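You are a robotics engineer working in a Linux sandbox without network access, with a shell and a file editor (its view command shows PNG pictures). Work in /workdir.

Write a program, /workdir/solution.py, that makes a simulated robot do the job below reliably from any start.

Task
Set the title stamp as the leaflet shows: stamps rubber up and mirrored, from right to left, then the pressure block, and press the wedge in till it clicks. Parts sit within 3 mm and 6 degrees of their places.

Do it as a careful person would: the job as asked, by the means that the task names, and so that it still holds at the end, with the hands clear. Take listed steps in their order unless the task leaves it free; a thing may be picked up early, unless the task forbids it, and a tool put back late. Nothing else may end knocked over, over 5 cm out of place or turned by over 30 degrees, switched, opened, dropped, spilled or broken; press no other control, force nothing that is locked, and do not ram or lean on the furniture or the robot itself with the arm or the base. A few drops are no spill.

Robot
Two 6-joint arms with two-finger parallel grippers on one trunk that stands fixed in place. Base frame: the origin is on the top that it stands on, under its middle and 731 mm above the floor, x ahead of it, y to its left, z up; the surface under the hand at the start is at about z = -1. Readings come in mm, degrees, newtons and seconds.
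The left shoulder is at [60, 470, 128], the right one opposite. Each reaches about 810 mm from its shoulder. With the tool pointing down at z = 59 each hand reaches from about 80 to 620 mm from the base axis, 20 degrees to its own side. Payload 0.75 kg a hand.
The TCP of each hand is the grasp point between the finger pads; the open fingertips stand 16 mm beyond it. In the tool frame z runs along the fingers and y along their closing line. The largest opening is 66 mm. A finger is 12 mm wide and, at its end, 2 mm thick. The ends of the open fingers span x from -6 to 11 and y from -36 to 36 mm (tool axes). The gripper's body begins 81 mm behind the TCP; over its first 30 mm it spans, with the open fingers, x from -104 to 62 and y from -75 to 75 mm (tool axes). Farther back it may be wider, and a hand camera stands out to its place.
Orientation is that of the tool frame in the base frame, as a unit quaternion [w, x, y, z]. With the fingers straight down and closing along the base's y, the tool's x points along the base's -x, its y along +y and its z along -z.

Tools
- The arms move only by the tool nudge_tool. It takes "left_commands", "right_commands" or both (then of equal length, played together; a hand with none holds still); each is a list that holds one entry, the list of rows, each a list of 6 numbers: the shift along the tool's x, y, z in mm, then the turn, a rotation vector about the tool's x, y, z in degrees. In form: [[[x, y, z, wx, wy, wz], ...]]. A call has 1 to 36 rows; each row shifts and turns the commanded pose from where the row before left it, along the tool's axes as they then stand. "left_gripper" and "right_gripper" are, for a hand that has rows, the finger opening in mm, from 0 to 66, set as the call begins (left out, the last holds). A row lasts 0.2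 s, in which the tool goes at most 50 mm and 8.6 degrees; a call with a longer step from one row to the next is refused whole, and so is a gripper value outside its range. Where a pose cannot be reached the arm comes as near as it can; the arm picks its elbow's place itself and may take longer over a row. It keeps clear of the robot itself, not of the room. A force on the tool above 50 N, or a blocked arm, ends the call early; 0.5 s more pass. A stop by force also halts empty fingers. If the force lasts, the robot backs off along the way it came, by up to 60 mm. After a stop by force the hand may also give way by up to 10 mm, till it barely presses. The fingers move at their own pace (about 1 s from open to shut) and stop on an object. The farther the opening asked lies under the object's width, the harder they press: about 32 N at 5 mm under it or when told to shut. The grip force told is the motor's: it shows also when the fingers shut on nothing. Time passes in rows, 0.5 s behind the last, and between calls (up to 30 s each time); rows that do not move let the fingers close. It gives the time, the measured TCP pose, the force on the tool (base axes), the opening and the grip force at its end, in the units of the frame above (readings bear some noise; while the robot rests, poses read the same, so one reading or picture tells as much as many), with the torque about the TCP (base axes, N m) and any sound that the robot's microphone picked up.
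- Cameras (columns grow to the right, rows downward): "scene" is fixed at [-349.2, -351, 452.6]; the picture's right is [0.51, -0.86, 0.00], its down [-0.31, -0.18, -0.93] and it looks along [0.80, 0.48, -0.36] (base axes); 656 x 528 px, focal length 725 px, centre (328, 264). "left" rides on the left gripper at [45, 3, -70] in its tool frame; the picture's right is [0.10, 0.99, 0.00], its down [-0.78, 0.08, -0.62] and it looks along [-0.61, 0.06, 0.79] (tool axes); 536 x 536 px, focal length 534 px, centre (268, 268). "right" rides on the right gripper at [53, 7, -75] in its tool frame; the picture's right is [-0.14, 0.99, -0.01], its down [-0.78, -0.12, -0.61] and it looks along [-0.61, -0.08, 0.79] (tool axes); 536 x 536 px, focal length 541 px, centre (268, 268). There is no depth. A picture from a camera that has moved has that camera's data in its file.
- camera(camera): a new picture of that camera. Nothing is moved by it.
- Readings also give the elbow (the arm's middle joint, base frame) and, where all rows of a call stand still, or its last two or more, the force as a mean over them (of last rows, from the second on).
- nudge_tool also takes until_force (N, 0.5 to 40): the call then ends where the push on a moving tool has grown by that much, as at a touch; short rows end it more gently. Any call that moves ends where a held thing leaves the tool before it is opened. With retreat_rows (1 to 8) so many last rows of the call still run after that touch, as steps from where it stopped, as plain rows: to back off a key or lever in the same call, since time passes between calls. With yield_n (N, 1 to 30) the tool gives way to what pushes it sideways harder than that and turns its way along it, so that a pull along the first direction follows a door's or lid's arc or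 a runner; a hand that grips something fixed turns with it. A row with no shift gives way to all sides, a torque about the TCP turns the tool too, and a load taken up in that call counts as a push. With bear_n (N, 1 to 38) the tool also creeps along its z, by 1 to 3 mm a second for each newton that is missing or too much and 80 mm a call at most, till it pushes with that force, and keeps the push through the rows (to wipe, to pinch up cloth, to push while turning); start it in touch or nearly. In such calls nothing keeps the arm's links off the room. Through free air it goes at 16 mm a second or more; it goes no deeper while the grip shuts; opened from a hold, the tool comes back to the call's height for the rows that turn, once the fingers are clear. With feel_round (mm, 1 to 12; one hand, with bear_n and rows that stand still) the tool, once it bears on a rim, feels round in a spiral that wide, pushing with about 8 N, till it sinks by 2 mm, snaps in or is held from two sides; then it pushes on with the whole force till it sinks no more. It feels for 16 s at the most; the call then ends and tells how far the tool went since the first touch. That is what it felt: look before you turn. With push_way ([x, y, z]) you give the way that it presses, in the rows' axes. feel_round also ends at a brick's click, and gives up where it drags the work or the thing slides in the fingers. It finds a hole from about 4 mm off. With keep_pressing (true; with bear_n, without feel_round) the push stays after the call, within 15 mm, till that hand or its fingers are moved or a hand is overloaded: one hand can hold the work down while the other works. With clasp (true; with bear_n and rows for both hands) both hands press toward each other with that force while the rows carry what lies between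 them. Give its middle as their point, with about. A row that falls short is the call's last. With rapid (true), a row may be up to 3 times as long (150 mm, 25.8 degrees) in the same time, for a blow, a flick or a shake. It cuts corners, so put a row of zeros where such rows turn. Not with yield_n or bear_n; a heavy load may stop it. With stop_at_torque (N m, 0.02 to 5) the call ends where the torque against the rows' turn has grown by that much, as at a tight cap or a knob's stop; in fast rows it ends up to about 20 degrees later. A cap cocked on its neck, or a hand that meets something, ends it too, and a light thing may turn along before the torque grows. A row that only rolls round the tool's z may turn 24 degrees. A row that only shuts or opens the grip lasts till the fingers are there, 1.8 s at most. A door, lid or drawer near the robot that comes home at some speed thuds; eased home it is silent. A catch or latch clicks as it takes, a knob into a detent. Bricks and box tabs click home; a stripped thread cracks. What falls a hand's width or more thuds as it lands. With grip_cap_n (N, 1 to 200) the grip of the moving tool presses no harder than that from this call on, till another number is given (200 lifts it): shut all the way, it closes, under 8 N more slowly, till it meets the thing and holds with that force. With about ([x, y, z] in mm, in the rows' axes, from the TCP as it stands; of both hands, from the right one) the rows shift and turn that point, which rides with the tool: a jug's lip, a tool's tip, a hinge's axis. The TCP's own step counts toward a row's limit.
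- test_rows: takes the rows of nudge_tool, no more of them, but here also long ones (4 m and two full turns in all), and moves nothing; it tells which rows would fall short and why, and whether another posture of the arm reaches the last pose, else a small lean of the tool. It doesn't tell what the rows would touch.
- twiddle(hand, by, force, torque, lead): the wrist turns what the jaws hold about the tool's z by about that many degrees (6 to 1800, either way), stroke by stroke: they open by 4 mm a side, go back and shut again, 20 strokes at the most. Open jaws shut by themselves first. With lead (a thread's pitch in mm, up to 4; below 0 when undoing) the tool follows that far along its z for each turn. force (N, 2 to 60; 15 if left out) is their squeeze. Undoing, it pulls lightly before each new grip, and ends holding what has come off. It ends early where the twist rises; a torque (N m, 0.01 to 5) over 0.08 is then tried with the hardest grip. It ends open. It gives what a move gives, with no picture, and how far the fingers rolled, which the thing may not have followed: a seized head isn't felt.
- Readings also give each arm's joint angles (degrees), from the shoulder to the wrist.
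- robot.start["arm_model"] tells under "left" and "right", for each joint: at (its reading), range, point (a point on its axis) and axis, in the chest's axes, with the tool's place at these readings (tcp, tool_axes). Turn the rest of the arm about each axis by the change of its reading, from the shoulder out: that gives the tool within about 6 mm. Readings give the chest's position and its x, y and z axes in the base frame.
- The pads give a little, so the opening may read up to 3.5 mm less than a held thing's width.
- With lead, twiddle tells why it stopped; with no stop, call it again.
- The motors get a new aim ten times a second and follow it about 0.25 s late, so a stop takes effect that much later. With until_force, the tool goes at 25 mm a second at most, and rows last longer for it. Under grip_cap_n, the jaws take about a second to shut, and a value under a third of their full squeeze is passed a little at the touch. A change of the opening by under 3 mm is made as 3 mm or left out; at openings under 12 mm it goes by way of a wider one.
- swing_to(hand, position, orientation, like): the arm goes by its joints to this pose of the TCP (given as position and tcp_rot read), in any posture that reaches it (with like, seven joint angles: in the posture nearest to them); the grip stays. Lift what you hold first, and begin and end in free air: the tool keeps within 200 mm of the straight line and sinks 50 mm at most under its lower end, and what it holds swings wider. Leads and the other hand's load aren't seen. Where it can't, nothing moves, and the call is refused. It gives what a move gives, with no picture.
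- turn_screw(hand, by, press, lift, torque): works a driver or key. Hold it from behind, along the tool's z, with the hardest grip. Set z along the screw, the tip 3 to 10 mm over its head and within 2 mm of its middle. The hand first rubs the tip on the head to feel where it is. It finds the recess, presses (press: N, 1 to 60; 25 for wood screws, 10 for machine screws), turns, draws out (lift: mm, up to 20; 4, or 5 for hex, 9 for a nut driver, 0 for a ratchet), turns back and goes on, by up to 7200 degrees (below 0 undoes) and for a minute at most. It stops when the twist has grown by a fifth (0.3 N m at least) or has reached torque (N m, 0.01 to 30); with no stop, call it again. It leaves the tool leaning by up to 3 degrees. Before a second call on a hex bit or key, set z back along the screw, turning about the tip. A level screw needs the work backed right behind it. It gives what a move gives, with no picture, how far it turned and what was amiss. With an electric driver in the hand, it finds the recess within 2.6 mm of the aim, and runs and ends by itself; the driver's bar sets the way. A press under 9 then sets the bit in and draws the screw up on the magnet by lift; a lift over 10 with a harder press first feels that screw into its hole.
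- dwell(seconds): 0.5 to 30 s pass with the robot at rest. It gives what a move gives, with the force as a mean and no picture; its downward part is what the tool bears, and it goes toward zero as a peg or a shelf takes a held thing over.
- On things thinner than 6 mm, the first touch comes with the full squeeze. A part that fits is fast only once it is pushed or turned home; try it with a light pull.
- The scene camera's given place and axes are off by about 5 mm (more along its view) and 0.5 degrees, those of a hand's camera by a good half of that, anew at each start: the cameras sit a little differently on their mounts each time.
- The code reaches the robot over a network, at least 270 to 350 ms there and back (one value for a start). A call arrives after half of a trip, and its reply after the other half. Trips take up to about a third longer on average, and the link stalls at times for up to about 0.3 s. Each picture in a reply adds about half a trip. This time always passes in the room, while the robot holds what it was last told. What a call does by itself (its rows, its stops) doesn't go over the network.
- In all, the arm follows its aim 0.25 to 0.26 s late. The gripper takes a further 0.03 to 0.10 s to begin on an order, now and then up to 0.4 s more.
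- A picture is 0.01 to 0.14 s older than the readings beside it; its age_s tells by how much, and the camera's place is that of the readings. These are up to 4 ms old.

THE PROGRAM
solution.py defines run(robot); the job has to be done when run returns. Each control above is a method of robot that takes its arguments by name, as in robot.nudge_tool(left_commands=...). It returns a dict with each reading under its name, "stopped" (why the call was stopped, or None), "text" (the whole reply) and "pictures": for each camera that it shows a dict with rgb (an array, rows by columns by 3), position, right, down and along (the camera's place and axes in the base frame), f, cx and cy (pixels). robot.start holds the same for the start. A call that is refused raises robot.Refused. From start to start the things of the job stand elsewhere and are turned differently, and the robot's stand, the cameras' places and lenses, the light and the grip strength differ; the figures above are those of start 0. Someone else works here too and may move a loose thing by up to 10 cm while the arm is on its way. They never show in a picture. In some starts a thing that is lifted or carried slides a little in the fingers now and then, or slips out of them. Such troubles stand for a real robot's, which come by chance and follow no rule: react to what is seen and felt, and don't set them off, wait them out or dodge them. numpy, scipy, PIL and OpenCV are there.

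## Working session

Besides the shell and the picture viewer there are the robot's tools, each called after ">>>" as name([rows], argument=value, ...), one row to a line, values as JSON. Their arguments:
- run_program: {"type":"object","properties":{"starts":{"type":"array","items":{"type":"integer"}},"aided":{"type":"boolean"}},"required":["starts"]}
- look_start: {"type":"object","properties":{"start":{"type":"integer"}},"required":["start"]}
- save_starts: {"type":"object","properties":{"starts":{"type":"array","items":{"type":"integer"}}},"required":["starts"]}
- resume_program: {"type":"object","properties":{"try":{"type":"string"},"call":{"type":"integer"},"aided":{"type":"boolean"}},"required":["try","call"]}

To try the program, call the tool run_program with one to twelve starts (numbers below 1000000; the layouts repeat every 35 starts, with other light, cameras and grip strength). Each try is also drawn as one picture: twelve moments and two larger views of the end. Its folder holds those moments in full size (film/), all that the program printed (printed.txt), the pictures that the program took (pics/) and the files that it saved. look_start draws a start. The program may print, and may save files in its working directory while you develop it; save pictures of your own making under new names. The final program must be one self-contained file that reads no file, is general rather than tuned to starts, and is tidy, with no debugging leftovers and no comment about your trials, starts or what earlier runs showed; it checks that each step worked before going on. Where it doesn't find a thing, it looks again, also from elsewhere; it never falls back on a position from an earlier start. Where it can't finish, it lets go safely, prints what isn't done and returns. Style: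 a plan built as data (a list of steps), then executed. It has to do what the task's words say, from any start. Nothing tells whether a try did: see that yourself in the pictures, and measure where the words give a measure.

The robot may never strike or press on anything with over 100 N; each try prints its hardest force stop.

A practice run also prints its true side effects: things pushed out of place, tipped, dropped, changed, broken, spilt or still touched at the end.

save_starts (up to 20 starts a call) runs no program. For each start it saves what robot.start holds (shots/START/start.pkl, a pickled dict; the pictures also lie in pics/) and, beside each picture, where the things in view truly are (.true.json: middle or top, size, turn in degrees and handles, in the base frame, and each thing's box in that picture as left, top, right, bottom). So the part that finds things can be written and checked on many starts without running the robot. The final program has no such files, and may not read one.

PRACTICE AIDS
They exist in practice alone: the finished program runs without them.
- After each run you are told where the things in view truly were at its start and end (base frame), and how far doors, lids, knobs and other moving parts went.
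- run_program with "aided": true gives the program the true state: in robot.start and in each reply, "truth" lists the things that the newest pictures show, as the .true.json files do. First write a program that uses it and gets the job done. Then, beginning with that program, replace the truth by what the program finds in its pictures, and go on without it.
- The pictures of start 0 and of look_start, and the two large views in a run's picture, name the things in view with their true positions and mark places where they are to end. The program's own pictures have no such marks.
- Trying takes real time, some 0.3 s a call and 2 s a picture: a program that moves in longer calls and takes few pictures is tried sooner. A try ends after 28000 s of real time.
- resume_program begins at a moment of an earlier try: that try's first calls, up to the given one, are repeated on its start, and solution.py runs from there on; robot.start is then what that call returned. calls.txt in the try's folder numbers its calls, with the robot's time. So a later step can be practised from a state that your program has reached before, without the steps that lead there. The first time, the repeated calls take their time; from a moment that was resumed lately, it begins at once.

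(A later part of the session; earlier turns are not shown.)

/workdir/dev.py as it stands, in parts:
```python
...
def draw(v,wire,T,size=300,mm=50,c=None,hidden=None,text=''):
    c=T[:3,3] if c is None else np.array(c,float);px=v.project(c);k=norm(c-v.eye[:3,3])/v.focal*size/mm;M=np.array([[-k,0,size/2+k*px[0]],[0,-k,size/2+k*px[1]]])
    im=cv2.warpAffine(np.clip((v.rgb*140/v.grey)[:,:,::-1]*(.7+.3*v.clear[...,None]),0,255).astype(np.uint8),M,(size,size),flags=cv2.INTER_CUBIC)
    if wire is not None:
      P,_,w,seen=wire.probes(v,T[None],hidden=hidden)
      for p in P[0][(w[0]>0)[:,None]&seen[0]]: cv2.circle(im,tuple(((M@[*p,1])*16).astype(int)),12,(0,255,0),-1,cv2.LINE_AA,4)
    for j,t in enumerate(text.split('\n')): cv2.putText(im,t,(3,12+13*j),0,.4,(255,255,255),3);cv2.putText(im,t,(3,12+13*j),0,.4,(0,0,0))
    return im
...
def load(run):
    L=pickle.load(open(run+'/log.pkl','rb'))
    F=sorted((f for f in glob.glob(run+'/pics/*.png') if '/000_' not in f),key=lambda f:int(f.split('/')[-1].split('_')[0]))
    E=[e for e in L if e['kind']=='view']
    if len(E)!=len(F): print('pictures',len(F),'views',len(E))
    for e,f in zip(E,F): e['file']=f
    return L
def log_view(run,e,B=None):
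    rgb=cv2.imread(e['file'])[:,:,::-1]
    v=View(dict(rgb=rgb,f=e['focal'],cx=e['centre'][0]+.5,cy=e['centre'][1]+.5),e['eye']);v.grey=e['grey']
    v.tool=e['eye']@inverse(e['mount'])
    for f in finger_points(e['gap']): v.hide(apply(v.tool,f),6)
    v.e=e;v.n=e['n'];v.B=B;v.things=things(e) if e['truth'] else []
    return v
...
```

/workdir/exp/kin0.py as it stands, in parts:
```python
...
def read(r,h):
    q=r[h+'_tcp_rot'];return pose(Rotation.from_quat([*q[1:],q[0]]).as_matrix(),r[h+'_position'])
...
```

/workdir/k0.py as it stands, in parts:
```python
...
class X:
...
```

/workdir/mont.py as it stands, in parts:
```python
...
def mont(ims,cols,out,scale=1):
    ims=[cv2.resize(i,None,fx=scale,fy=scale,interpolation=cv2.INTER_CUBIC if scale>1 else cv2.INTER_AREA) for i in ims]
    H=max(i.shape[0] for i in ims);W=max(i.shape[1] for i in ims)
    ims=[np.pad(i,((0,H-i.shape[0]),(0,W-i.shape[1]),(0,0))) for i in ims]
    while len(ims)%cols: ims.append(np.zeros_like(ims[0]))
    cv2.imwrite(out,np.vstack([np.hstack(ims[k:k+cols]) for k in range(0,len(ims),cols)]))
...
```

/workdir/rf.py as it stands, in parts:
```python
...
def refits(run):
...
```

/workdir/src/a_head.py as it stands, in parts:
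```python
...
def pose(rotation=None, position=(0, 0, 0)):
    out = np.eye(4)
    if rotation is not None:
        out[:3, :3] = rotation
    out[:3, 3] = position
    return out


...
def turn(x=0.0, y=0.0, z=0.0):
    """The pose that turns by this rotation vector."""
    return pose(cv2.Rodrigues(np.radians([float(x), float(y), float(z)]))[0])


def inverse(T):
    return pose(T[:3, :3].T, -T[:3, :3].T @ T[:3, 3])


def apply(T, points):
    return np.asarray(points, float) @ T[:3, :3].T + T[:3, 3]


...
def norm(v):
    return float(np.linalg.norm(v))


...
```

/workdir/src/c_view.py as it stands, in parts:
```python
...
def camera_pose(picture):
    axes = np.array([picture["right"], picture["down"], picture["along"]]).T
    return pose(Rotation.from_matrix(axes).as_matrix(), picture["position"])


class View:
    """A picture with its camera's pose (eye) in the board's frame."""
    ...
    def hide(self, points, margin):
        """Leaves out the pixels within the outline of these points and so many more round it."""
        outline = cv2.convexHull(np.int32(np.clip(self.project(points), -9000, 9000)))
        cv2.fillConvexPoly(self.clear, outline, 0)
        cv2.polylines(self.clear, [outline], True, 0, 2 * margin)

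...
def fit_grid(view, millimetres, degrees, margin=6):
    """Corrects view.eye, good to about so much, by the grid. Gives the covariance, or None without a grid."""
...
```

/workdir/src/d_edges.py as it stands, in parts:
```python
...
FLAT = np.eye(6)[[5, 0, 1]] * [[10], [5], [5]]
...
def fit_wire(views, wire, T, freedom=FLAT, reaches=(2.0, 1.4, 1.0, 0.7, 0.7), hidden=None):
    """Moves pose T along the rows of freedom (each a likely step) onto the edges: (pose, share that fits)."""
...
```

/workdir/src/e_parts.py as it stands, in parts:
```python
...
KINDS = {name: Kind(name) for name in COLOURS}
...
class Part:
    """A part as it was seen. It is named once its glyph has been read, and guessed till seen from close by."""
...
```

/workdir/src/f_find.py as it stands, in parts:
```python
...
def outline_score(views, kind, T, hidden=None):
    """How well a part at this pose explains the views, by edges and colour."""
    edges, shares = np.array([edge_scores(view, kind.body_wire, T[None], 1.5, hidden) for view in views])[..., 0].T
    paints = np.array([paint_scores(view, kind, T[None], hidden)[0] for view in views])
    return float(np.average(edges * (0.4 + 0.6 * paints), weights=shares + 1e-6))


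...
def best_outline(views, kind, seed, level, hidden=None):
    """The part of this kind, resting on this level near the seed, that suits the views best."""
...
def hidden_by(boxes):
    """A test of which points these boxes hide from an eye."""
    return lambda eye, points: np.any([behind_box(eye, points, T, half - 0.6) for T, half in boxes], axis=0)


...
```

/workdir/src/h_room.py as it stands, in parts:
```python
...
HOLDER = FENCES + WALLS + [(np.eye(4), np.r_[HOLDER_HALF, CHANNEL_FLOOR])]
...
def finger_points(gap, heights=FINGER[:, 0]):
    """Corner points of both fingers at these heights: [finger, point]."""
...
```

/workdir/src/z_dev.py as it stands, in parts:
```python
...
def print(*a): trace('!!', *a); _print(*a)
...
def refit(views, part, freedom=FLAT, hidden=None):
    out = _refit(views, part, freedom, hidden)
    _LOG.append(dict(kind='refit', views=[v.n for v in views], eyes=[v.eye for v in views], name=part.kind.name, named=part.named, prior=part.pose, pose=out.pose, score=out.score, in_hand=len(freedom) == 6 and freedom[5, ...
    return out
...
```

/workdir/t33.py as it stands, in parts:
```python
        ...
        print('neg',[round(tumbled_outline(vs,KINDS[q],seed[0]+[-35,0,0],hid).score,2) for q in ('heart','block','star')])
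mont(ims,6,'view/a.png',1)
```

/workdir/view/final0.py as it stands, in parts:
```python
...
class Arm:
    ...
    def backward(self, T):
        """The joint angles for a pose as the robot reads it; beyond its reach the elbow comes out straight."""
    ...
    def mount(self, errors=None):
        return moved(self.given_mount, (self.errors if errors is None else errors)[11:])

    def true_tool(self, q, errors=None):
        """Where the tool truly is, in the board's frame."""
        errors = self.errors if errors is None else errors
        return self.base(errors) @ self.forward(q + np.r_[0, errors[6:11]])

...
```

```bash
cd /workdir && cat src/f_find.py; sed -n 30,140p src/d_edges.py; cat mont.py; ls runs/031_start967273/pics | grep png | tr '\n' ' '
```

```text
# ------------------------------------------------------------------ finding parts in a picture


def level_at(place):
    """Height of the surface under this place: the board's or the table's."""
    return 0.0 if np.all(np.abs(place[:2] - BOARD_MIDDLE) < BOARD_HALF + 2) else TABLE_LEVEL


def plane_cells(view, height):
    """Millimetre cells of a level plane, over what the view shows of the work area."""
    places = view.on_plane(view.all_pixels()[::8, ::8], height).reshape(-1, 2)
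    reach = 1.7 * (view.eye[2, 3] - height) + 60
    low = np.max([places.min(0), view.eye[:2, 3] - reach, BOARD_MIDDLE - BOARD_HALF - 130], axis=0)
    high = np.min([places.max(0), view.eye[:2, 3] + reach, BOARD_MIDDLE + BOARD_HALF + [130, 45]], axis=0)
    spans = [np.arange(a, max(b, a + 2)) for a, b in zip(low, high)]
    return np.stack(np.meshgrid(*spans, [height], indexing="ij"), axis=-1)[:, :, 0]


def peaks_of(cells, strength, least, most):
    peaks = (strength > least) & (strength >= cv2.dilate(strength, np.ones((15, 15))))
    return cells[peaks][np.argsort(-strength[peaks])[:most]]


def paint_scores(view, kind, poses, hidden=None):
    """How well the colours on the faces in sight suit this kind, for each pose."""
    likeness = np.float32(kind.likeness(view.tints))
    points = kind.paint_spots @ poses[:, :3, :3].swapaxes(-1, -2) + poses[:, None, :3, 3]
    sight = view.eye[:3, 3] - points
    facing = (kind.paint_normals @ poses[:, :3, :3].swapaxes(-1, -2) * sight).sum(-1) / np.linalg.norm(sight, axis=-1)
    pixels = view.project(points)
    weights = np.maximum(facing - 0.15, 0) * sample(view.clear, pixels)
    if hidden is not None:
        weights *= ~hidden(view.eye[:3, 3], points)
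    return ((weights * sample(likeness, pixels)).sum(axis=1) + 0.1) / (weights.sum(axis=1) + 0.2)


def read_face(view, T):
    """Match of the rubber face at pose T with every glyph in each quarter turn: [glyph, turn]."""
    pixels = view.project(apply(T, np.c_[FACE_SPOTS, np.full(len(FACE_SPOTS), GLYPH_HEIGHT)]))
    seen = sample(view.clear, pixels) > 0.99
    eye = apply(inverse(T), view.eye[:3, 3])
    if seen.mean() < 0.8 or eye[2] - GLYPH_HEIGHT < 0.2 * norm(eye):
        return np.zeros((len(GLYPHS), 4))
    return standardised(glyph_templates(90)[..., seen]) @ standardised(sample(view.light, pixels)[seen])


def glyph_match(view, kind, T):
    """Match of the rubber face at pose T with this kind's glyph; 0 if another glyph or turn suits it better."""
    match = read_face(view, T)
    own = match[GLYPHS.index(kind.name), 0]
    return own if own > match.max() - 0.02 else 0.0


def standing_stamps(view, level):
    """Stamps that stand rubber up on this level, found and named by their dark glyphs."""
    cells = plane_cells(view, level + STAMP_HALF[2] + GLYPH_HEIGHT)
    light = sample(view.light, view.project(cells))
    ink = 1 - (light + 1) / (cv2.morphologyEx(light, cv2.MORPH_CLOSE, np.ones((13, 13))) + 1)
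    inked = (blur(np.maximum(ink - 0.15, 0) * view.shows(cells), 4.0) > 0.04) & view.shows(cells)
    face = np.pad(FACE_SPOTS, ((0, 0), (0, 1)))

    def matches(places, thinned):
        patches = sample(view.light, view.project(places[:, None] + face[::thinned]))
        return standardised(glyph_templates(10)[..., ::thinned]) @ standardised(patches).T

    strength = np.zeros(inked.shape, np.float32)
    strength[inked] = matches(cells[inked], 5).max(axis=(0, 1))
    found = []
    for seed in peaks_of(cells, strength, 0.65, 30):
        match = matches(seed[None], 1)[..., 0]
        likely = (match > match.max() - 0.07) & (match >= np.maximum(np.roll(match, 1, 1), np.roll(match, -1, 1)))
        fits = []
        for glyph, angle in np.argwhere(likely):
            kind = KINDS[GLYPHS[glyph]]
            T, share = fit_wire([view], kind.wire, kind.resting(np.eye(4), *seed[:2], 10 * angle, level))
            if glyph_match(view, kind, T) > 0.72 and share > 0.52 and paint_scores(view, kind, T[None])[0] > 0.25:
                fits.append(Part(kind, T, share + glyph_match(view, kind, T), named=True))
        found += sorted(fits, key=lambda part: part.score)[-1:]
    return found


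def odd_places(view, level, known):
    """Places that differ from the bare surface and that no known box explains."""
    tints = view.tints
    board = view.covers(shift(*BOARD_MIDDLE, level / 2), np.r_[BOARD_HALF, 0.1 - level / 2])
    free = (view.clear > 0) & (board if level == 0 else ~grown(board, 5))
    for T, half in known:
        free &= ~view.covers(T, half + 1.5)
    if free.sum() < 500:
        return []
    ground = np.median(tints[free], axis=0)
    colour = np.hypot(tints[..., 1] - ground[1], tints[..., 2] - ground[2]) / 0.15
    detail = np.abs(tints[..., 0] - blur(tints[..., 0], 6.0)) / 0.1
    odd = np.maximum(np.clip(colour - 0.4, 0, 1) * free, np.clip(detail - 0.5, 0, 1) * ~grown(~free, 17))
    cells = plane_cells(view, level + 10)
    return peaks_of(cells, blur(sample(np.float32(odd), view.project(cells)), 7.0), 0.15, 6)


def places_on_holder(view, kind, known):
    """The place on the holder, if any, that is most of this kind's colour and that no known box explains."""
    likeness = kind.likeness(view.tints) * view.clear
    for T, half in known:
        likeness *= ~view.covers(T, half + 1.5)
    cells = plane_cells(view, HOLDER_TOP + 8)
    over_holder = np.all(np.abs(cells[..., :2]) < HOLDER_HALF, axis=-1)
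    return peaks_of(cells, blur(sample(np.float32(likeness), view.project(cells)) * over_holder, 6.0), 0.2, 1)


def outline_score(views, kind, T, hidden=None):
    """How well a part at this pose explains the views, by edges and colour."""
    edges, shares = np.array([edge_scores(view, kind.body_wire, T[None], 1.5, hidden) for view in views])[..., 0].T
    paints = np.array([paint_scores(view, kind, T[None], hidden)[0] for view in views])
    return float(np.average(edges * (0.4 + 0.6 * paints), weights=shares + 1e-6))


def rough_scores(views, kind, poses, hidden=None):
    widths = [max(2.0, 1.2 * view.focal / norm(poses[0, :3, 3] - view.eye[:3, 3])) for view in views]
    return sum(edge_scores(view, kind.rough_wire, poses, width, hidden)[0] for view, width in zip(views, widths))


def best_outline(views, kind, seed, level, hidden=None):
    """The part of this kind, resting on this level near the seed, that suits the views best."""
    nudges = np.array([shift(x, y) for x in np.arange(-10, 11, 2.0) for y in np.arange(-10, 11, 2.0)])
    fits = []
    for stance, span in kind.outlines:
        middle = views[0].on_plane(views[0].project(seed), kind.resting(stance, 0, 0, 0, level)[2, 3])
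        poses = np.array([kind.resting(stance, *middle, yaw, level) for yaw in range(0, span, 10)])
        poses = (nudges[:, None] @ poses).reshape(-1, 4, 4)
        paint = np.mean([paint_scores(view, kind, poses) for view in views], axis=0)
        likely = paint >= np.percentile(paint, 70)
        rough = poses[likely][np.argmax(rough_scores(views, kind, poses[likely], hidden) * (0.4 + 0.6 * paint[likely]))]
        for way in (0, 180)[:1 + (span == 360)]:
            T = fit_wire(views, kind.body_wire, moved(rough, np.r_[0, 0, 0, 0, 0, way]), hidden=hidden)[0]
            fits.append(Part(kind, T, outline_score(views, kind, T, hidden)))
    return max(fits, key=lambda part: part.score)


def tumbled_outline(views, kind, seed, hidden):
    """The part of this kind near the seed, in whatever pose, that suits the views best."""
    dice, poses = np.random.default_rng(0), [shift(*seed)]
    for millimetres, degrees in ((7, 180), (3, 20), (2, 12), (1, 6)):
        steps = dice.normal(0, np.repeat((millimetres, degrees), 3), (5000, 6))
        poses = np.array([moved(T, step) for T, step in zip(itertools.cycle(poses), steps)])
        paint = np.mean([paint_scores(view, kind, poses) for view in views], axis=0)
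        poses = poses[np.argsort(-rough_scores(views, kind, poses) * paint)[:50]]
    fits = [fit_wire(views, kind.body_wire, T @ turn(x=over), TUMBLING, hidden=hidden)[0]
            for T in poses[:8] for over in (0, 180)]
    return max((Part(kind, T, outline_score(views, kind, T, hidden)) for T in fits), key=lambda part: part.score)


def turning_about(pivot, place, freedom):
    """The rows of freedom of a part at this place, with its turns made about the pivot."""
    return freedom + np.pad(np.cross(np.radians(freedom[:, 3:]), place - pivot), ((0, 0), (0, 3)))


def refit(views, part, freedom=FLAT, hidden=None):
    """The part as the views show it, sought along the rows of freedom; its score is the share of edges that fit.

    It stays close to where it was unless a pose farther off fits clearly better."""
    kind = part.kind
    steps = np.array(list(itertools.product(np.linspace(-1.5, 1.5, 11), repeat=3))) @ freedom[:3]
    poses = np.array([moved(part.pose, step) for step in steps])
    rough = rough_scores(views, kind, poses, hidden)
    starts = [part.pose] + [poses[band[np.argmax(rough[band])]] for band in np.array_split(range(len(poses)), 5)]
    wire = kind.wire if part.named else kind.body_wire
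    fits = [fit_wire(views, wire, start, freedom, hidden=hidden) for start in starts]
    fits.append(fit_wire(views, wire, part.pose, freedom / 16, hidden=hidden))
    strays = np.array([norm(step_between(part.pose, T) @ np.linalg.pinv(freedom)) for T, _ in fits])
    T, share = fits[np.argmax([share for _, share in fits] - 0.14 * strays)]
    in_sight = max(edge_scores(view, wire, T[None], 1.5, hidden)[1][0] for view in views)
    trace("    refit", [view.n for view in views], kind.name, step_between(part.pose, T), share, "of", *[fit[1] for fit in fits], "seen", in_sight, "paint", paint_scores(views[0], kind, T[None], hidden)[0], "glyph", glyph_match(views[0], kind, T) if part.named else "-")
    return Part(kind, T, share if in_sight > 0.2 else 0.0, part.named)


def hidden_by(boxes):
    """A test of which points these boxes hide from an eye."""
    return lambda eye, points: np.any([behind_box(eye, points, T, half - 0.6) for T, half in boxes], axis=0)


def read_leaflet(view):
    """The stamps' names from right to left in the leaflet's drawing of the holder from above, or None."""
    sheet = np.stack(np.meshgrid(np.arange(-320, 320, 0.4), np.arange(0, 300, 0.4), [0.0]), axis=-1)[:, :, 0]
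    pixels = np.float32(view.project(apply(LEAFLET, sheet)))
    light = sample(view.light, pixels)
    dark = (light < 0.6 * cv2.morphologyEx(light, cv2.MORPH_CLOSE, np.ones((65, 5)))) & (sample(view.clear, pixels) > 0)
    for outline in cv2.findContours(np.uint8(dark), cv2.RETR_LIST, cv2.CHAIN_APPROX_NONE)[0]:
        short, long = sorted(cv2.minAreaRect(outline)[1])
        if short < 25 or not 5.5 < long / short < 8:
            continue
        corners = rectangle(*HOLDER_HALF, 0)[:, :2]
        drawn = outline[np.argmax(outline[:, 0] @ np.sign(corners).T, axis=0)]
        warp = cv2.getPerspectiveTransform(np.float32(corners), np.float32(drawn))
        nudges = np.array(list(itertools.product(np.arange(-2, 2.1, 0.5), repeat=2)))
        spots = np.vstack([size * FACE_SPOTS + nudges[:, None] for size in (0.92, 1.0)])
        matches = []
        for x in np.arange(CHANNEL_HALF[0] - 9, 24 - CHANNEL_HALF[0], -18):
            where = cv2.perspectiveTransform(spots + [x, 0], warp)
            matches.append((glyph_templates(90)[:, 0] @ standardised(sample(light, where)).T).max(axis=1))
        trace("leaflet", drawn[0] * 0.4 - [320, 0], np.max(matches, axis=1), np.diff(np.sort(matches, axis=1))[:, -1])
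        if np.max(matches, axis=1).min() > 0.8:
            return [GLYPHS[index] for index in np.argmax(matches, axis=1)]
    return None

        if hidden is not None:
            seen &= ~hidden(view.eye[:3, 3], points)
        return pixels, across, weights, seen


def rectangle(half_x, half_y, z):
    return np.array([[half_x, -half_y, z], [half_x, half_y, z], [-half_x, half_y, z], [-half_x, -half_y, z]], float)


SIDES = np.array([[1.0, 0, 0], [0, 1, 0], [-1, 0, 0], [0, -1, 0]])


def ring_edges(corners, cap, weights):
    return [(corners[i], corners[(i + 1) % 4], SIDES[i], cap, weights) for i in range(4)]


def post_edges(lower, upper):
    faces = [np.cross(lower[(i + 1) % 4] - lower[i], upper[i] - lower[i]) for i in range(4)]
    return [(lower[i], upper[i], faces[i - 1], faces[i], CREASE) for i in range(4)]


def solid_edges(*levels):
    """Edges of a solid given by its rectangular sections from the foot up."""
    edges = ring_edges(levels[0], -UP, CREASE) + ring_edges(levels[-1], UP, CREASE)
    return edges + [edge for pair in zip(levels, levels[1:]) for edge in post_edges(*pair)]


def contrast_image(view, sigma):
    """The picture as lightness and two stressed colour differences, so that shadows count for less."""
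    mix = np.array([[1 / 3, 1.3, 0.65], [1 / 3, -1.3, 0.65], [1 / 3, 0, -1.3]], np.float32)
    return blur(2 * np.sqrt(view.rgb / view.grey.astype(np.float32) + 0.02) @ mix, sigma)


def edge_scores(view, wire, poses, width, hidden=None):
    """How well the wire at each pose lies on edges of the picture (0 to 1), and the share of it in sight."""
    image = contrast_image(view, 0.6 * width)
    scores, shares = [], []
    for some in np.array_split(poses, len(poses) // 1500 + 1):
        pixels, across, weights, seen = wire.probes(view, some, ALONG_EDGE[::3 if len(poses) > 99 else 1], hidden)
        reach = width * across[:, :, None]
        step = (sample(image, pixels + reach) - sample(image, pixels - reach)) * seen[..., None]
        step = np.linalg.norm(step.sum(axis=2), axis=-1) / np.maximum(seen.sum(axis=2), 1)
        shown, whole = weights * seen.mean(axis=2), weights.sum(axis=1)
        scores.append((shown * step / (step + 0.15)).sum(axis=1) / (0.75 * shown.sum(axis=1) + 0.25 * whole))
        shares.append(shown.sum(axis=1) / whole)
    return np.concatenate(scores), np.concatenate(shares)


def edge_offsets(view, image, wire, T, reach, hidden):
    """Where the picture's edges lie beside the wire's: (edge middles, normals, offsets in pixels, weights)."""
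    pixels, across, weights, seen = (a[0] for a in wire.probes(view, T[None], hidden=hidden))
    offsets = np.arange(-np.ceil(reach) - 1.5, np.ceil(reach) + 2, 0.5)
    profile = sample(image, pixels[:, :, None] + offsets[:, None] * across[:, None, None])
    profile = (profile * seen[..., None, None]).sum(axis=1) / np.maximum(seen.sum(axis=1), 1)[:, None, None]
    slope, offsets = np.linalg.norm(profile[:, 4:] - profile[:, :-4], axis=-1), offsets[3:-3]
    before, here, after = slope[:, :-2], slope[:, 1:-1], slope[:, 2:]
    peaks = here * ((here > before) & (here >= after))
    best = np.arange(len(here)), np.argmax(np.sqrt(peaks) * np.exp(-(offsets / reach) ** 2), axis=1)
    found = offsets[best[1]] + 0.25 * (after - before)[best] / np.maximum((2 * here - before - after)[best], 1e-4)
    strength = peaks[best] ** 2 / (peaks[best] ** 2 + 0.06 ** 2)
    return across, np.where(strength > 0, found, 0.0), weights * seen.mean(axis=1) ** 2, strength


# How a part can turn and shift: on a level surface, and anyhow.
FLAT = np.eye(6)[[5, 0, 1]] * [[10], [5], [5]]
TUMBLING = np.diag([5.0, 5, 5, 10, 10, 10])


def fit_wire(views, wire, T, freedom=FLAT, reaches=(2.0, 1.4, 1.0, 0.7, 0.7), hidden=None):
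    """Moves pose T along the rows of freedom (each a likely step) onto the edges: (pose, share that fits)."""
    images = [contrast_image(view, 0.7) for view in views]
    middles = wire.ends.mean(axis=1)
    start, amounts, share = T, np.zeros(len(freedom)), 0.0
    for reach in reaches:
        normal, pull = np.eye(len(freedom)), -amounts
        fitting = shown = 0.0
        for view, image in zip(views, images):
            pixels = max(reach * view.focal / norm(T[:3, 3] - view.eye[:3, 3]), 1.8)
            across, offsets, weights, strength = edge_offsets(view, image, wire, T, pixels, hidden)
            here = view.project(apply(T, middles))
            jacobian = np.array([((view.project(apply(moved(T, 0.01 * way), middles)) - here) * across).sum(axis=1)
                                 for way in freedom]) / 0.01
            trust = weights * strength / (1 + (offsets / (0.5 * pixels)) ** 4)
            normal += (jacobian * trust / 8) @ jacobian.T
            pull = pull + jacobian @ (trust * offsets / 8)
            fitting, shown = fitting + trust.sum(), shown + weights.sum()
        amounts = amounts + np.linalg.solve(normal, pull)
        T, share = moved(start, amounts @ freedom), fitting / max(shown, 1.0)
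    return T, share

import sys,cv2,numpy as np
def mont(ims,cols,out,scale=1):
    ims=[cv2.resize(i,None,fx=scale,fy=scale,interpolation=cv2.INTER_CUBIC if scale>1 else cv2.INTER_AREA) for i in ims]
    H=max(i.shape[0] for i in ims);W=max(i.shape[1] for i in ims)
    ims=[np.pad(i,((0,H-i.shape[0]),(0,W-i.shape[1]),(0,0))) for i in ims]
    while len(ims)%cols: ims.append(np.zeros_like(ims[0]))
    cv2.imwrite(out,np.vstack([np.hstack(ims[k:k+cols]) for k in range(0,len(ims),cols)]))
def scat(series,title='',W=320,H=260):
    im=np.full((H,W,3),255,np.uint8);A=np.vstack([np.array(s) for s in series if len(s)]);lo,hi=A.min(0),A.max(0);hi=hi+1e-9
    f=lambda p:(int(10+(p[0]-lo[0])/(hi[0]-lo[0])*(W-20)),int(H-20-(p[1]-lo[1])/(hi[1]-lo[1])*(H-45)))
    cv2.line(im,f((0,lo[1])),f((0,hi[1])),(200,200,200));cv2.line(im,f((lo[0],0)),f((hi[0],0)),(200,200,200))
    cols=[(255,0,0),(0,0,255),(0,150,0),(0,0,0),(200,0,200),(0,160,255),(200,200,0),(120,120,120)]
    for k,s in enumerate(series):
        for p in s: cv2.circle(im,f(p),2,cols[k%8],-1)
    cv2.putText(im,f'{title} x {lo[0]:.2f}..{hi[0]:.2f} y {lo[1]:.2f}..{hi[1]:.2f}',(3,14),0,.42,(0,0,0),1,cv2.LINE_AA);return im
000_left.png 000_right.png 000_scene.png 005_left.png 008_left.png 011_left.png 014_left.png 018_right.png 021_right.png 024_right.png 027_right.png 029_right.png 032_right.png 034_right.png 037_right.png 039_right.png 042_right.png 044_right.png 047_right.png 051_left.png 053_left.png 056_left.png 058_left.png 061_left.png 065_right.png 068_right.png 073_right.png 075_right.png 079_right.png 087_right.png 090_right.png 092_right.png 097_right.png 099_right.png 102_right.png 111_right.png 114_left.png 118_left.png 122_left.png 125_left.png 128_left.png 137_right.png 140_right.png 142_right.png 149_right.png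 151_right.png 156_right.png 164_right.png 168_left.png 170_left.png 174_left.png 177_left.png 180_left.png 189_right.png 191_right.png 193_right.png 197_right.png 200_right.png 203_right.png 213_right.png 216_left.png 219_left.png 226_left.png 228_left.png 231_left.png 246_right.png 248_right.png 250_right.png 254_right.png 256_right.png 260_right.png 268_left.png 270_left.png 273_left.png 279_left.png 281_left.png 284_left.png 297_right.png 300_left.png 303_left.png 310_left.png 312_left.png 315_left.png 324_right.png 327_left.png 329_left.png 336_left.png 338_left.png 341_left.png 348_left.png 350_left.png 354_right.png 356_right.png 358_right.png 360_right.png 368_right.png 371_right.png 374_right.png 382_left.png 385_right.png 388_right.png 390_right.png 393_left.png 396_right.png 400_right.png 406_right.png 408_right.png 415_left.png 421_left.png 426_left.png 428_left.png 431_left.png 439_left.png 
```

```bash
cd /workdir && cat > t36.py <<'E'
from dev import *
run='runs/031_start967273/pics/'
ims=[]
for f in '348_left 350_left 354_right 356_right 358_right 360_right 368_right 371_right 374_right 382_left 385_right 388_right 390_right 393_left 396_right 400_right 406_right 408_right 415_left 421_left 426_left 428_left 431_left 439_left'.split()[8:]:
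    im=cv2.imread(run+f+'.png');cv2.putText(im,f,(5,30),0,1,(0,0,255),2);ims.append(im)
mont(ims,4,'view/a.png',.62)
E
python t36.py
```

```text
(no output)
```

View /workdir/view/a.png

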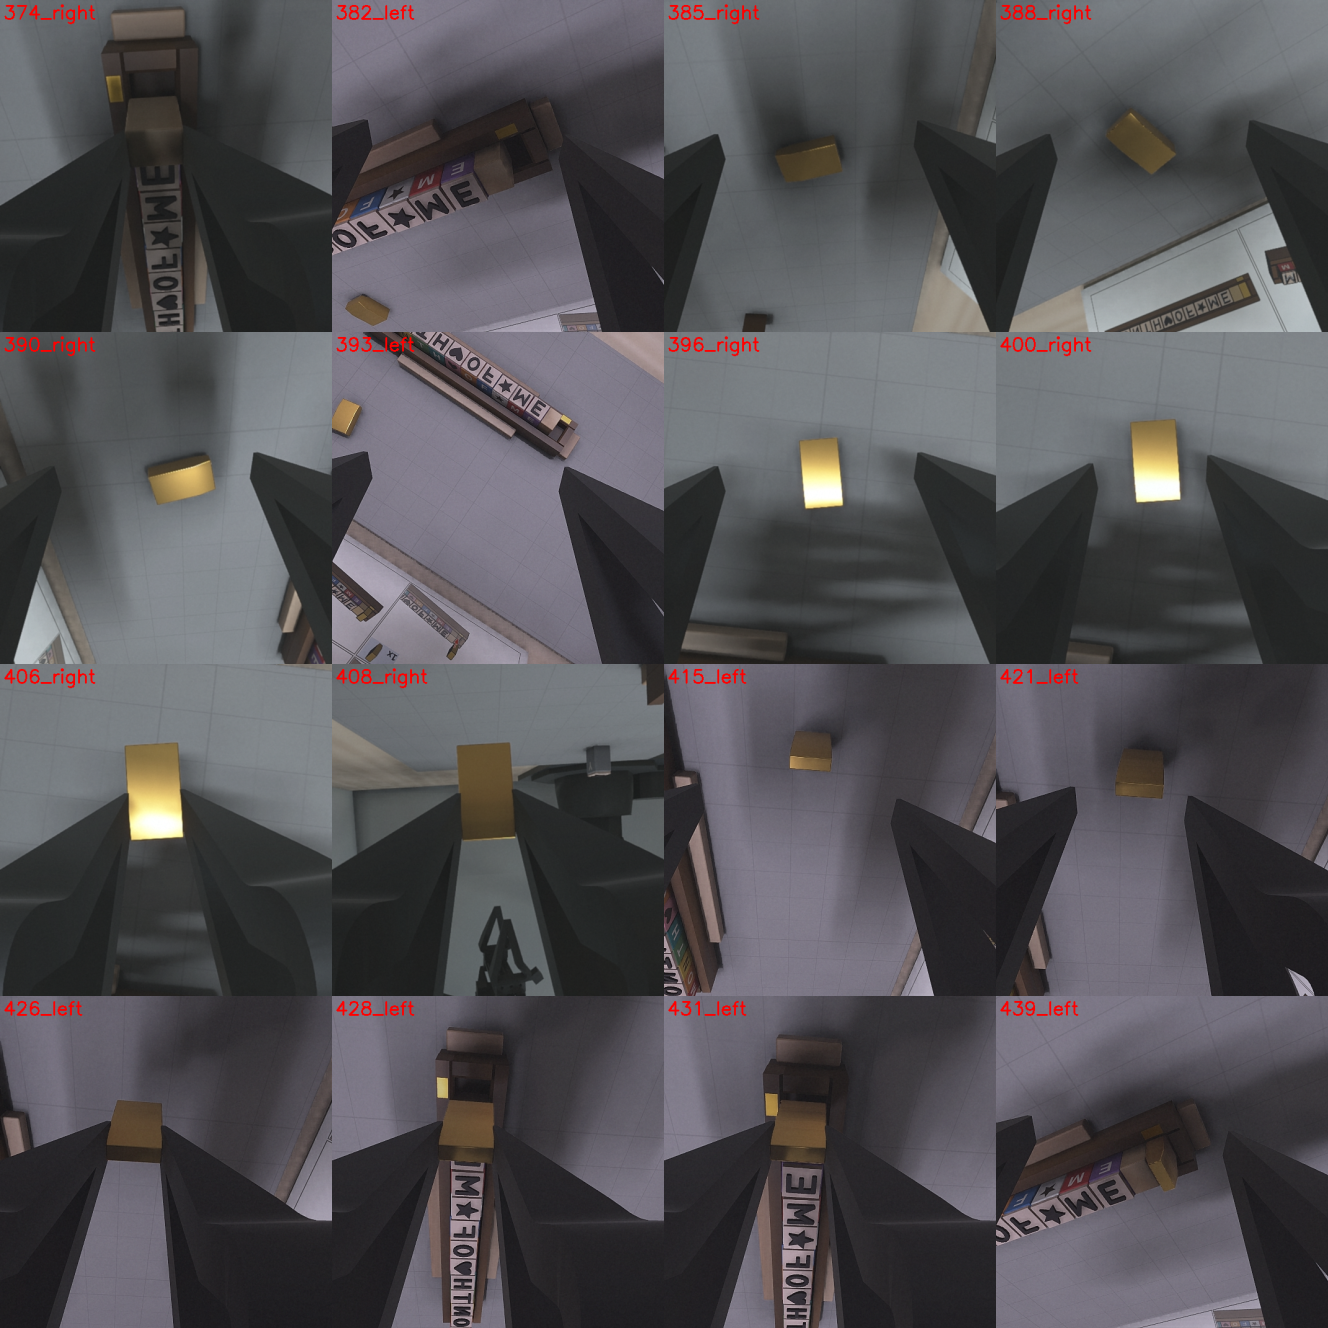

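```bash
cd /workdir && cat rf.py | head -30; sed -n 60,100p dev.py; cat > t37.py <<'E'
# dataset of wedge inspections
from dev import *
import json,io
data=[]
for run in sorted(glob.glob('runs/01[89]_start*')+glob.glob('runs/02[01289]_start*')+glob.glob('runs/03[02]_start*')):
    try: L=load(run)
    except Exception as e: print(run,e);continue
    if 'has clicked' not in open(run+'/printed.txt').read(): continue
    R=[e for e in L if e['kind']=='refit' and e['name']=='wedge']
    if not R: continue
    T=R[0]['prior'];n=R[0]['views'][0]
    V=[e for e in L if e['kind']=='view' and e['n']<n][-5:]
    def aimed(e):
        d=apply(inverse(e['eye']),T[:3,3]);return np.hypot(*d[:2])<12 and d[2]<270 and e['gap']>60
    V=[e for e in V if aimed(e)][-3:]
    if len(V)<2: print(run,'few');continue
    data.append((run[5:],[dict(file=e['file'],focal=e['focal'],centre=e['centre'],eye=e['eye'],grey=e['grey'],mount=e['mount'],gap=e['gap'],n=e['n'],truth=None) for e in V],T))
# failed try: use the arm model learnt in the repeat
def loads(b):
    u=pickle.Unpickler(io.BytesIO(b));u.persistent_load=lambda p:None if p[0]=='robot' else KINDS[p[1]] if p[0]=='kind' else globals()[p[1]];return u.load()
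job,_=loads(pickle.load(open('runs/032_start967273/snaps.pkl','rb'))[-1][2])
def from_file(f):
    j=json.load(open(f+'.json'));h=job.hands[f.endswith('right')]
    j['rgb']=cv2.imread(f+'.png')[:,:,::-1]
    q=h.arm.backward(camera_pose(j)@inverse(h.arm.given_mount));v=View(j,h.arm.true_tool(q)@h.arm.mount());v.n=0
    for fp in finger_points(66): v.hide(apply(h.arm.true_tool(q),fp),5)
    ok=fit_grid(v,1.5,.5) is not None;print(f,ok)
    return dict(file=f+'.png',focal=v.focal,centre=v.centre,eye=v.eye,grey=v.grey,mount=h.arm.mount(),gap=66,n=0,truth=None)
print(json.load(open('runs/031_start967273/pics/385_right.json')))
V=[from_file('runs/031_start967273/pics/'+f) for f in('385_right','388_right','390_right')]
T=data[-1][2];data.append(('031_start967273',V,T))
pickle.dump(data,open('wedges.pkl','wb'));print(len(data))
pickle.dump({f:from_file('runs/031_start967273/pics/'+f) for f in('415_left','421_left','439_left')},open('wedge_bad.pkl','wb'))
E
python t37.py
```

```text
"""python3 rf.py RUN n n n : draws prior and result of the refits at these views"""
import sys
from dev import *
def refits(run):
    L=load(run);V={e['n']:e for e in L if e['kind']=='view'}
    for e in L:
        if e['kind']=='refit':
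            def views(e=e):
                vs=[log_view(run,V[n]) for n in e['views']]
                for v,eye in zip(vs,e['eyes']): v.eye=eye
                return vs
            yield e,views
if __name__=='__main__':
    run='runs/'+sys.argv[1];ims=[]
    for e,views in refits(run):
        if str(e['views'][-1]) in sys.argv[2:]:
            k=KINDS[e['name']];hid=e['boxes'] and hidden_by(e['boxes'])
            for v in views(): ims+=[draw(v,k.wire if e['named'] else k.body_wire,T,330,55,c=e['prior'][:3,3],hidden=hid,text=f'{v.n} {t}') for T,t in((e['prior'],'prior'),(e['pose'],'%.2f'%e['score']))]
    mont(ims,min(6,len(ims)),'view/a.png',1)
    return v
def run_views(run):
    L=load(run);B=board_of(L) if L[0]['r'].get('truth') else None
    for e in L:
        if e['kind']=='view': yield log_view(run,e,B)
def view_n(run,n): return log_view(run,[e for e in load(run) if e['kind']=='view' and e['n']==n][0])
def whole(v,text=None):
    im=np.clip((v.rgb*140/v.grey)[:,:,::-1],0,255).astype(np.uint8).copy()
    cv2.drawContours(im,cv2.findContours(np.uint8(v.clear>0),cv2.RETR_LIST,1)[0],-1,(0,255,0),1)
    cv2.putText(im,text or str(v.n),(5,25),0,.8,(0,0,255),2);return im
pictures 16 views 15
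runs/028_start3 few
{'position': [364.8, 11.7, 148.8], 'right': [0.9908, 0.0917, 0.1002], 'down': [0.0217, -0.8346, 0.5504], 'along': [0.1341, -0.5432, -0.8288], 'f': 486.4, 'cx': 268.0, 'cy': 268.0, 'age_s': 0.026}
runs/031_start967273/pics/385_right True
runs/031_start967273/pics/388_right True
runs/031_start967273/pics/390_right True
57
runs/031_start967273/pics/415_left True
runs/031_start967273/pics/421_left True
runs/031_start967273/pics/439_left True
```

```bash
cd /workdir && cat > t38.py <<'E'
from dev import *
K=KINDS['wedge'];D=pickle.load(open('wedges.pkl','rb'));ims=[];out=[]
for name,V,T in D:
    vs=[log_view('',e) for e in V]
    F=[fit_wire(vs,K.body_wire,T@turn(x=o)) for o in(0,180)]
    s=[outline_score(vs,K,f[0]) for f in F]
    out.append((s[0]-s[1],name,len(vs),s[0],F[0][1],F[0][1]-F[1][1],T[2,2]))
    if name.startswith(('031','032')): ims+=[draw(v,w,f[0],300,50) for w,f in((None,F[0]),(K.body_wire,F[0]),(K.body_wire,F[1])) for v in vs][:9 if name<'032' else 0]
for o in sorted(out): print('%.3f %s %d score %.2f share %.2f dshare %.3f up %.0f'%o)
mont(ims,3,'view/a.png',1.3)
E
python t38.py
```

```text
0.020 019_start30 3 score 0.68 share 0.91 dshare 0.194 up 0
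0.025 029_start53 3 score 0.62 share 0.88 dshare 0.200 up 0
0.031 032_start967273 2 score 0.65 share 0.93 dshare 0.226 up 0
0.033 029_start55 3 score 0.66 share 0.93 dshare 0.275 up 0
0.033 018_start18 3 score 0.57 share 0.84 dshare 0.195 up 0
0.038 030_start717910 3 score 0.69 share 0.82 dshare 0.258 up 0
0.038 020_start27 3 score 0.70 share 0.95 dshare 0.206 up 0
0.039 019_start23 3 score 0.58 share 0.81 dshare 0.220 up 0
0.040 029_start84 3 score 0.61 share 0.86 dshare 0.253 up 0
0.040 020_start36 3 score 0.71 share 0.96 dshare 0.276 up 0
0.041 031_start967273 3 score 0.62 share 0.89 dshare 0.260 up 0
0.042 020_start14 3 score 0.65 share 0.91 dshare 0.278 up 0
0.042 019_start31 3 score 0.64 share 0.85 dshare 0.256 up 0
0.042 018_start13 3 score 0.67 share 0.92 dshare 0.273 up 0
0.043 019_start24 3 score 0.63 share 0.90 dshare 0.331 up 0
0.045 021_start43 3 score 0.60 share 0.84 dshare 0.338 up 0
0.046 030_start296476 3 score 0.65 share 0.89 dshare 0.280 up 0
0.047 018_start19 3 score 0.58 share 0.90 dshare 0.288 up 0
0.047 029_start57 3 score 0.70 share 0.81 dshare 0.254 up 0
0.047 028_start8 3 score 0.60 share 0.90 dshare 0.306 up 0
0.048 019_start29 3 score 0.67 share 0.87 dshare 0.161 up 0
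0.048 020_start35 3 score 0.63 share 0.93 dshare 0.312 up 0
0.048 021_start47 3 score 0.66 share 0.85 dshare 0.306 up 0
0.049 018_start21 3 score 0.68 share 0.92 dshare 0.266 up 0
0.049 021_start44 3 score 0.65 share 0.77 dshare 0.292 up 0
0.049 019_start28 3 score 0.64 share 0.88 dshare 0.276 up 0
0.050 021_start41 3 score 0.59 share 0.88 dshare 0.272 up 0
0.050 029_start58 3 score 0.63 share 0.89 dshare 0.244 up 0
0.051 029_start51 3 score 0.67 share 0.82 dshare 0.266 up 0
0.052 021_start45 3 score 0.58 share 0.90 dshare 0.196 up 0
0.053 021_start38 2 score 0.63 share 0.91 dshare 0.328 up 0
0.053 030_start852072 3 score 0.64 share 0.93 dshare 0.312 up 0
0.053 020_start37 3 score 0.70 share 0.85 dshare 0.241 up 0
0.054 030_start968621 3 score 0.69 share 0.80 dshare 0.292 up 0
0.054 029_start59 3 score 0.62 share 0.90 dshare 0.323 up 0
0.054 029_start56 3 score 0.72 share 0.94 dshare 0.275 up 0
0.054 030_start795370 3 score 0.71 share 0.96 dshare 0.297 up 0
0.055 029_start54 3 score 0.61 share 0.86 dshare 0.285 up 0
0.056 030_start854237 3 score 0.56 share 0.91 dshare 0.400 up 0
0.057 019_start17 3 score 0.61 share 0.90 dshare 0.282 up 0
0.058 019_start25 3 score 0.68 share 0.87 dshare 0.284 up 0
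0.058 030_start751308 3 score 0.72 share 0.90 dshare 0.246 up 0
0.061 029_start48 3 score 0.65 share 0.94 dshare 0.309 up 0
0.061 021_start46 3 score 0.61 share 0.89 dshare 0.237 up 0
0.061 029_start52 3 score 0.67 share 0.77 dshare 0.210 up 0
0.063 030_start36750 3 score 0.68 share 0.94 dshare 0.302 up 0
0.063 030_start611414 3 score 0.67 share 0.91 dshare 0.349 up 0
0.063 018_start20 3 score 0.68 share 0.93 dshare 0.327 up 0
0.065 030_start967261 3 score 0.68 share 0.85 dshare 0.304 up 0
0.065 021_start39 3 score 0.71 share 0.90 dshare 0.280 up 0
0.066 019_start26 3 score 0.63 share 0.91 dshare 0.323 up 0
0.067 020_start49 3 score 0.66 share 0.88 dshare 0.353 up 0
0.073 021_start42 3 score 0.62 share 0.90 dshare 0.321 up 0
0.074 030_start915489 3 score 0.65 share 0.93 dshare 0.214 up 0
0.081 021_start40 3 score 0.62 share 0.92 dshare 0.383 up 0
0.130 030_start414708 3 score 0.71 share 0.91 dshare 0.318 up 0
0.150 029_start50 3 score 0.48 share 0.84 dshare 0.397 up 1
```

View /workdir/view/a.png

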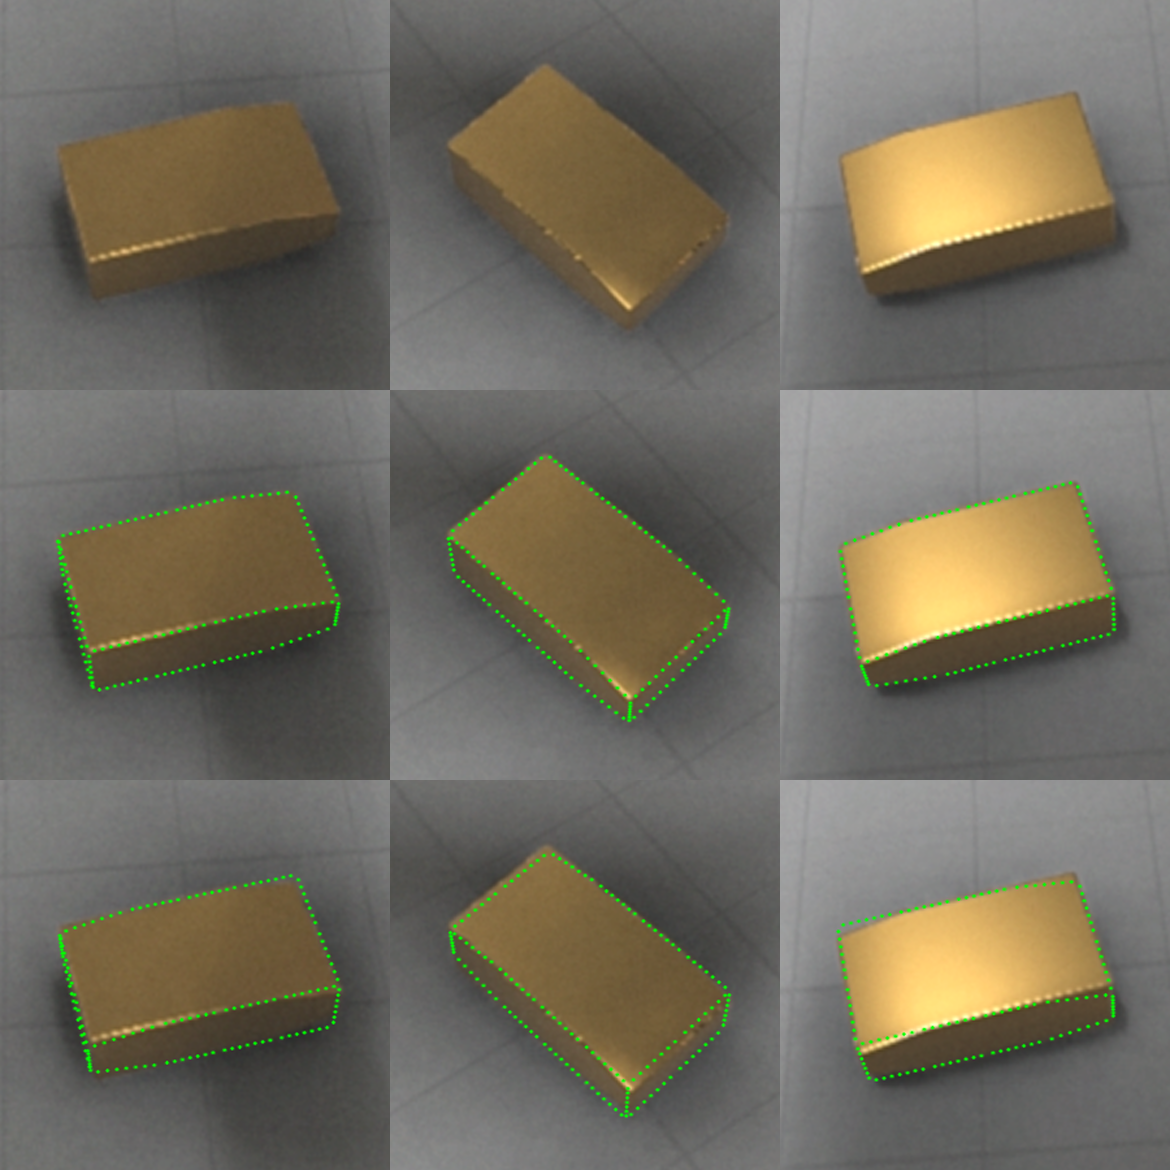

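```bash
cd /workdir && cat > t39.py <<'E'
from dev import *
from multiprocessing import Pool
import sys
K=KINDS['wedge'];D=pickle.load(open('wedges.pkl','rb'))
def one(a):
    i,k=a;name,V,T=D[i];vs=[log_view('',e) for e in V];rng=np.random.default_rng(100*i+k)
    p=best_outline(vs,K,T[:3,3]+np.r_[rng.normal(0,1,2),0],0.0,hidden_by(HOLDER))
    return name,k,p.pose[:3,2]@T[:3,2],norm(p.place-T[:3,3]),p.score
if __name__=='__main__':
    cv2.setNumThreads(1)
    with Pool() as P: R=P.map(one,[(len(D)-1,k) for k in range(30)]+[(i,k) for i in range(len(D)-1) for k in range(int(sys.argv[1]))])
    for r in R:
        if r[2]<.999 or r[3]>.5: print(r[0],r[1],'%.3f %.2f %.2f'%r[2:])
    print(len(R),'wrong',sum(r[2]<.9 for r in R))
E
nproc; time OMP_NUM_THREADS=1 python t39.py 4
```

```text
2
020_start27 1 -1.000 1.01 0.67
029_start53 0 -1.000 1.11 0.59
254 wrong 2
real	6m29.561s
user	12m6.067s
sys	0m8.474s
```

```bash
cd /workdir && cat > t40.py <<'E'
from dev import *
import dev
K=KINDS['wedge'];D=pickle.load(open('wedges.pkl','rb'))
fw=dev.fit_wire
for nm,k in(('020_start27',1),('029_start53',0)):
    i=[d[0] for d in D].index(nm);name,V,T=D[i];vs=[log_view('',e) for e in V];rng=np.random.default_rng(100*i+k)
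    def spy(views,wire,S,*a,**kw):
        R=fw(views,wire,S,*a,**kw);yaw=lambda X:np.degrees(np.arctan2(X[1,2],X[0,2])-np.arctan2(T[1,2],T[0,2]))%360
        print((S-T)[:2,3],round(yaw(S),1),'->',(R[0]-T)[:2,3],round(yaw(R[0]),1),'share %.2f score %.3f'%(R[1],outline_score(views,K,R[0])));return R
    dev.fit_wire=spy
    best_outline(vs,K,T[:3,3]+np.r_[rng.normal(0,1,2),0],0.0,hidden_by(HOLDER));print()
E
python t40.py
```

```text
[-1.4   1.37] 180.9 -> [-0.47  0.89] 180.1 share 0.74 score 0.666
[-1.4   1.37] 0.9 -> [-0.76  1.4 ] 360.0 share 0.66 score 0.565
[-0.62 -0.24] 200.9 -> [-0.42 -0.82] 199.7 share 0.26 score 0.285
[-0.62 -0.24] 20.9 -> [ 0.32 -0.42] 22.0 share 0.15 score 0.234
[-4.75  7.93] 240.9 -> [-4.47  7.64] 240.9 share 0.23 score 0.249
[-0.75  1.93] 210.9 -> [-0.8   1.42] 211.3 share 0.26 score 0.231

[1.99 0.97] 177.9 -> [0.93 0.6 ] 180.2 share 0.68 score 0.592
[1.99 0.97] 357.9 -> [1.71 1.09] 360.0 share 0.54 score 0.473
[-5.24 -3.06] 357.9 -> [-6.16 -3.3 ] 358.9 share 0.26 score 0.271
[-5.24 -3.06] 177.9 -> [-4.25 -2.3 ] 179.4 share 0.26 score 0.279
[-6.88 -5.12] 327.9 -> [-6.68 -5.21] 327.9 share 0.21 score 0.192
[-4.88 -5.12] 267.9 -> [-4.95 -4.93] 267.8 share 0.20 score 0.184
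```

```bash
cd /workdir && cat > t41.py <<'E'
from rf import *
from multiprocessing import Pool
K=KINDS['wedge'];D=pickle.load(open('wedges.pkl','rb'))
def both(vs,T,fr,hid): return [refit(vs,Part(K,T@turn(x=o)),fr,hid) for o in(0,180)]
def one(i):
    name,V,T=D[i];vs=[log_view('',e) for e in V];hid=hidden_by(HOLDER);out=[]
    W=both(vs,T,FLAT,hid)[1].pose@turn(x=180)
    for S,fr in((W,FLAT),(W,FLAT/2)):
        a,b=both(vs,S,fr,hid);out+=[a.score-b.score,norm(a.place-T[:3,3])]
    return out,name
def seat(run):
    out=[]
    for e,views in refits(run):
        if e['name']=='wedge' and not e['in_hand'] and len(e['freedom'])==6:
            a,b=both(views(),e['prior'],e['freedom'],hidden_by(e['boxes']));out.append((round(a.score-b.score,2),round(a.score,2),len(e['views']),run[5:],e['views'][0]))
    return out
if __name__=='__main__':
    cv2.setNumThreads(1)
    with Pool() as P:
        R=P.map(one,range(len(D)));A=np.array([r[0] for r in R]);print(np.sort(A,0)[[0,1,2,3,28,-2,-1]])
        S=sum(P.map(seat,sorted(glob.glob('runs/029_start*')+glob.glob('runs/03[02]_start*'))),[])
    for n in(1,4): print(n,[(float(s[0]),float(s[1])) for s in sorted(S) if s[2]==n])
    print([s for s in S if s[2] not in(1,4)])
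    e=[e for e,_ in refits('runs/032_start967273') if e['name']=='wedge' and len(e['views'])==1][-1]
    a,b=both([log_view('',pickle.load(open('wedge_bad.pkl','rb'))['439_left'])],e['prior'],e['freedom'],hidden_by(e['boxes']));print('bad',a.score,b.score)
E
time OMP_NUM_THREADS=1 python t41.py
```

```text
[[0.16 0.   0.16 0.  ]
 [0.17 0.   0.16 0.  ]
 [0.19 0.   0.19 0.  ]
 [0.19 0.   0.19 0.  ]
 [0.28 0.   0.27 0.  ]
 [0.37 0.06 0.36 0.07]
 [0.39 0.08 0.39 0.09]]
1 [(0.14, 0.75), (0.15, 0.83), (0.16, 0.78), (0.2, 0.79), (0.2, 0.84), (0.21, 0.73), (0.21, 0.8), (0.21, 0.83), (0.22, 0.72), (0.22, 0.83), (0.22, 0.9), (0.23, 0.84), (0.23, 0.88), (0.23, 0.9), (0.26, 0.83), (0.27, 0.9), (0.29, 0.87), (0.35, 0.84), (0.36, 0.86), (0.39, 0.89), (0.4, 0.83), (0.4, 0.88), (0.4, 0.89), (0.42, 0.87), (0.46, 0.85)]
4 [(0.08, 0.55), (0.09, 0.7), (0.1, 0.66), (0.13, 0.68), (0.18, 0.59), (0.18, 0.84), (0.21, 0.7), (0.21, 0.73), (0.24, 0.69), (0.24, 0.77), (0.24, 0.84), (0.26, 0.75), (0.27, 0.74), (0.27, 0.78), (0.28, 0.8), (0.28, 0.84), (0.29, 0.71), (0.29, 0.75), (0.29, 0.8), (0.29, 0.84), (0.3, 0.73), (0.32, 0.77), (0.38, 0.83), (0.39, 0.76), (0.41, 0.79)]
[]
bad 0.5908714001848823 0.8860692486252153
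real	2m44.635s
user	4m37.479s
sys	0m8.777s
```

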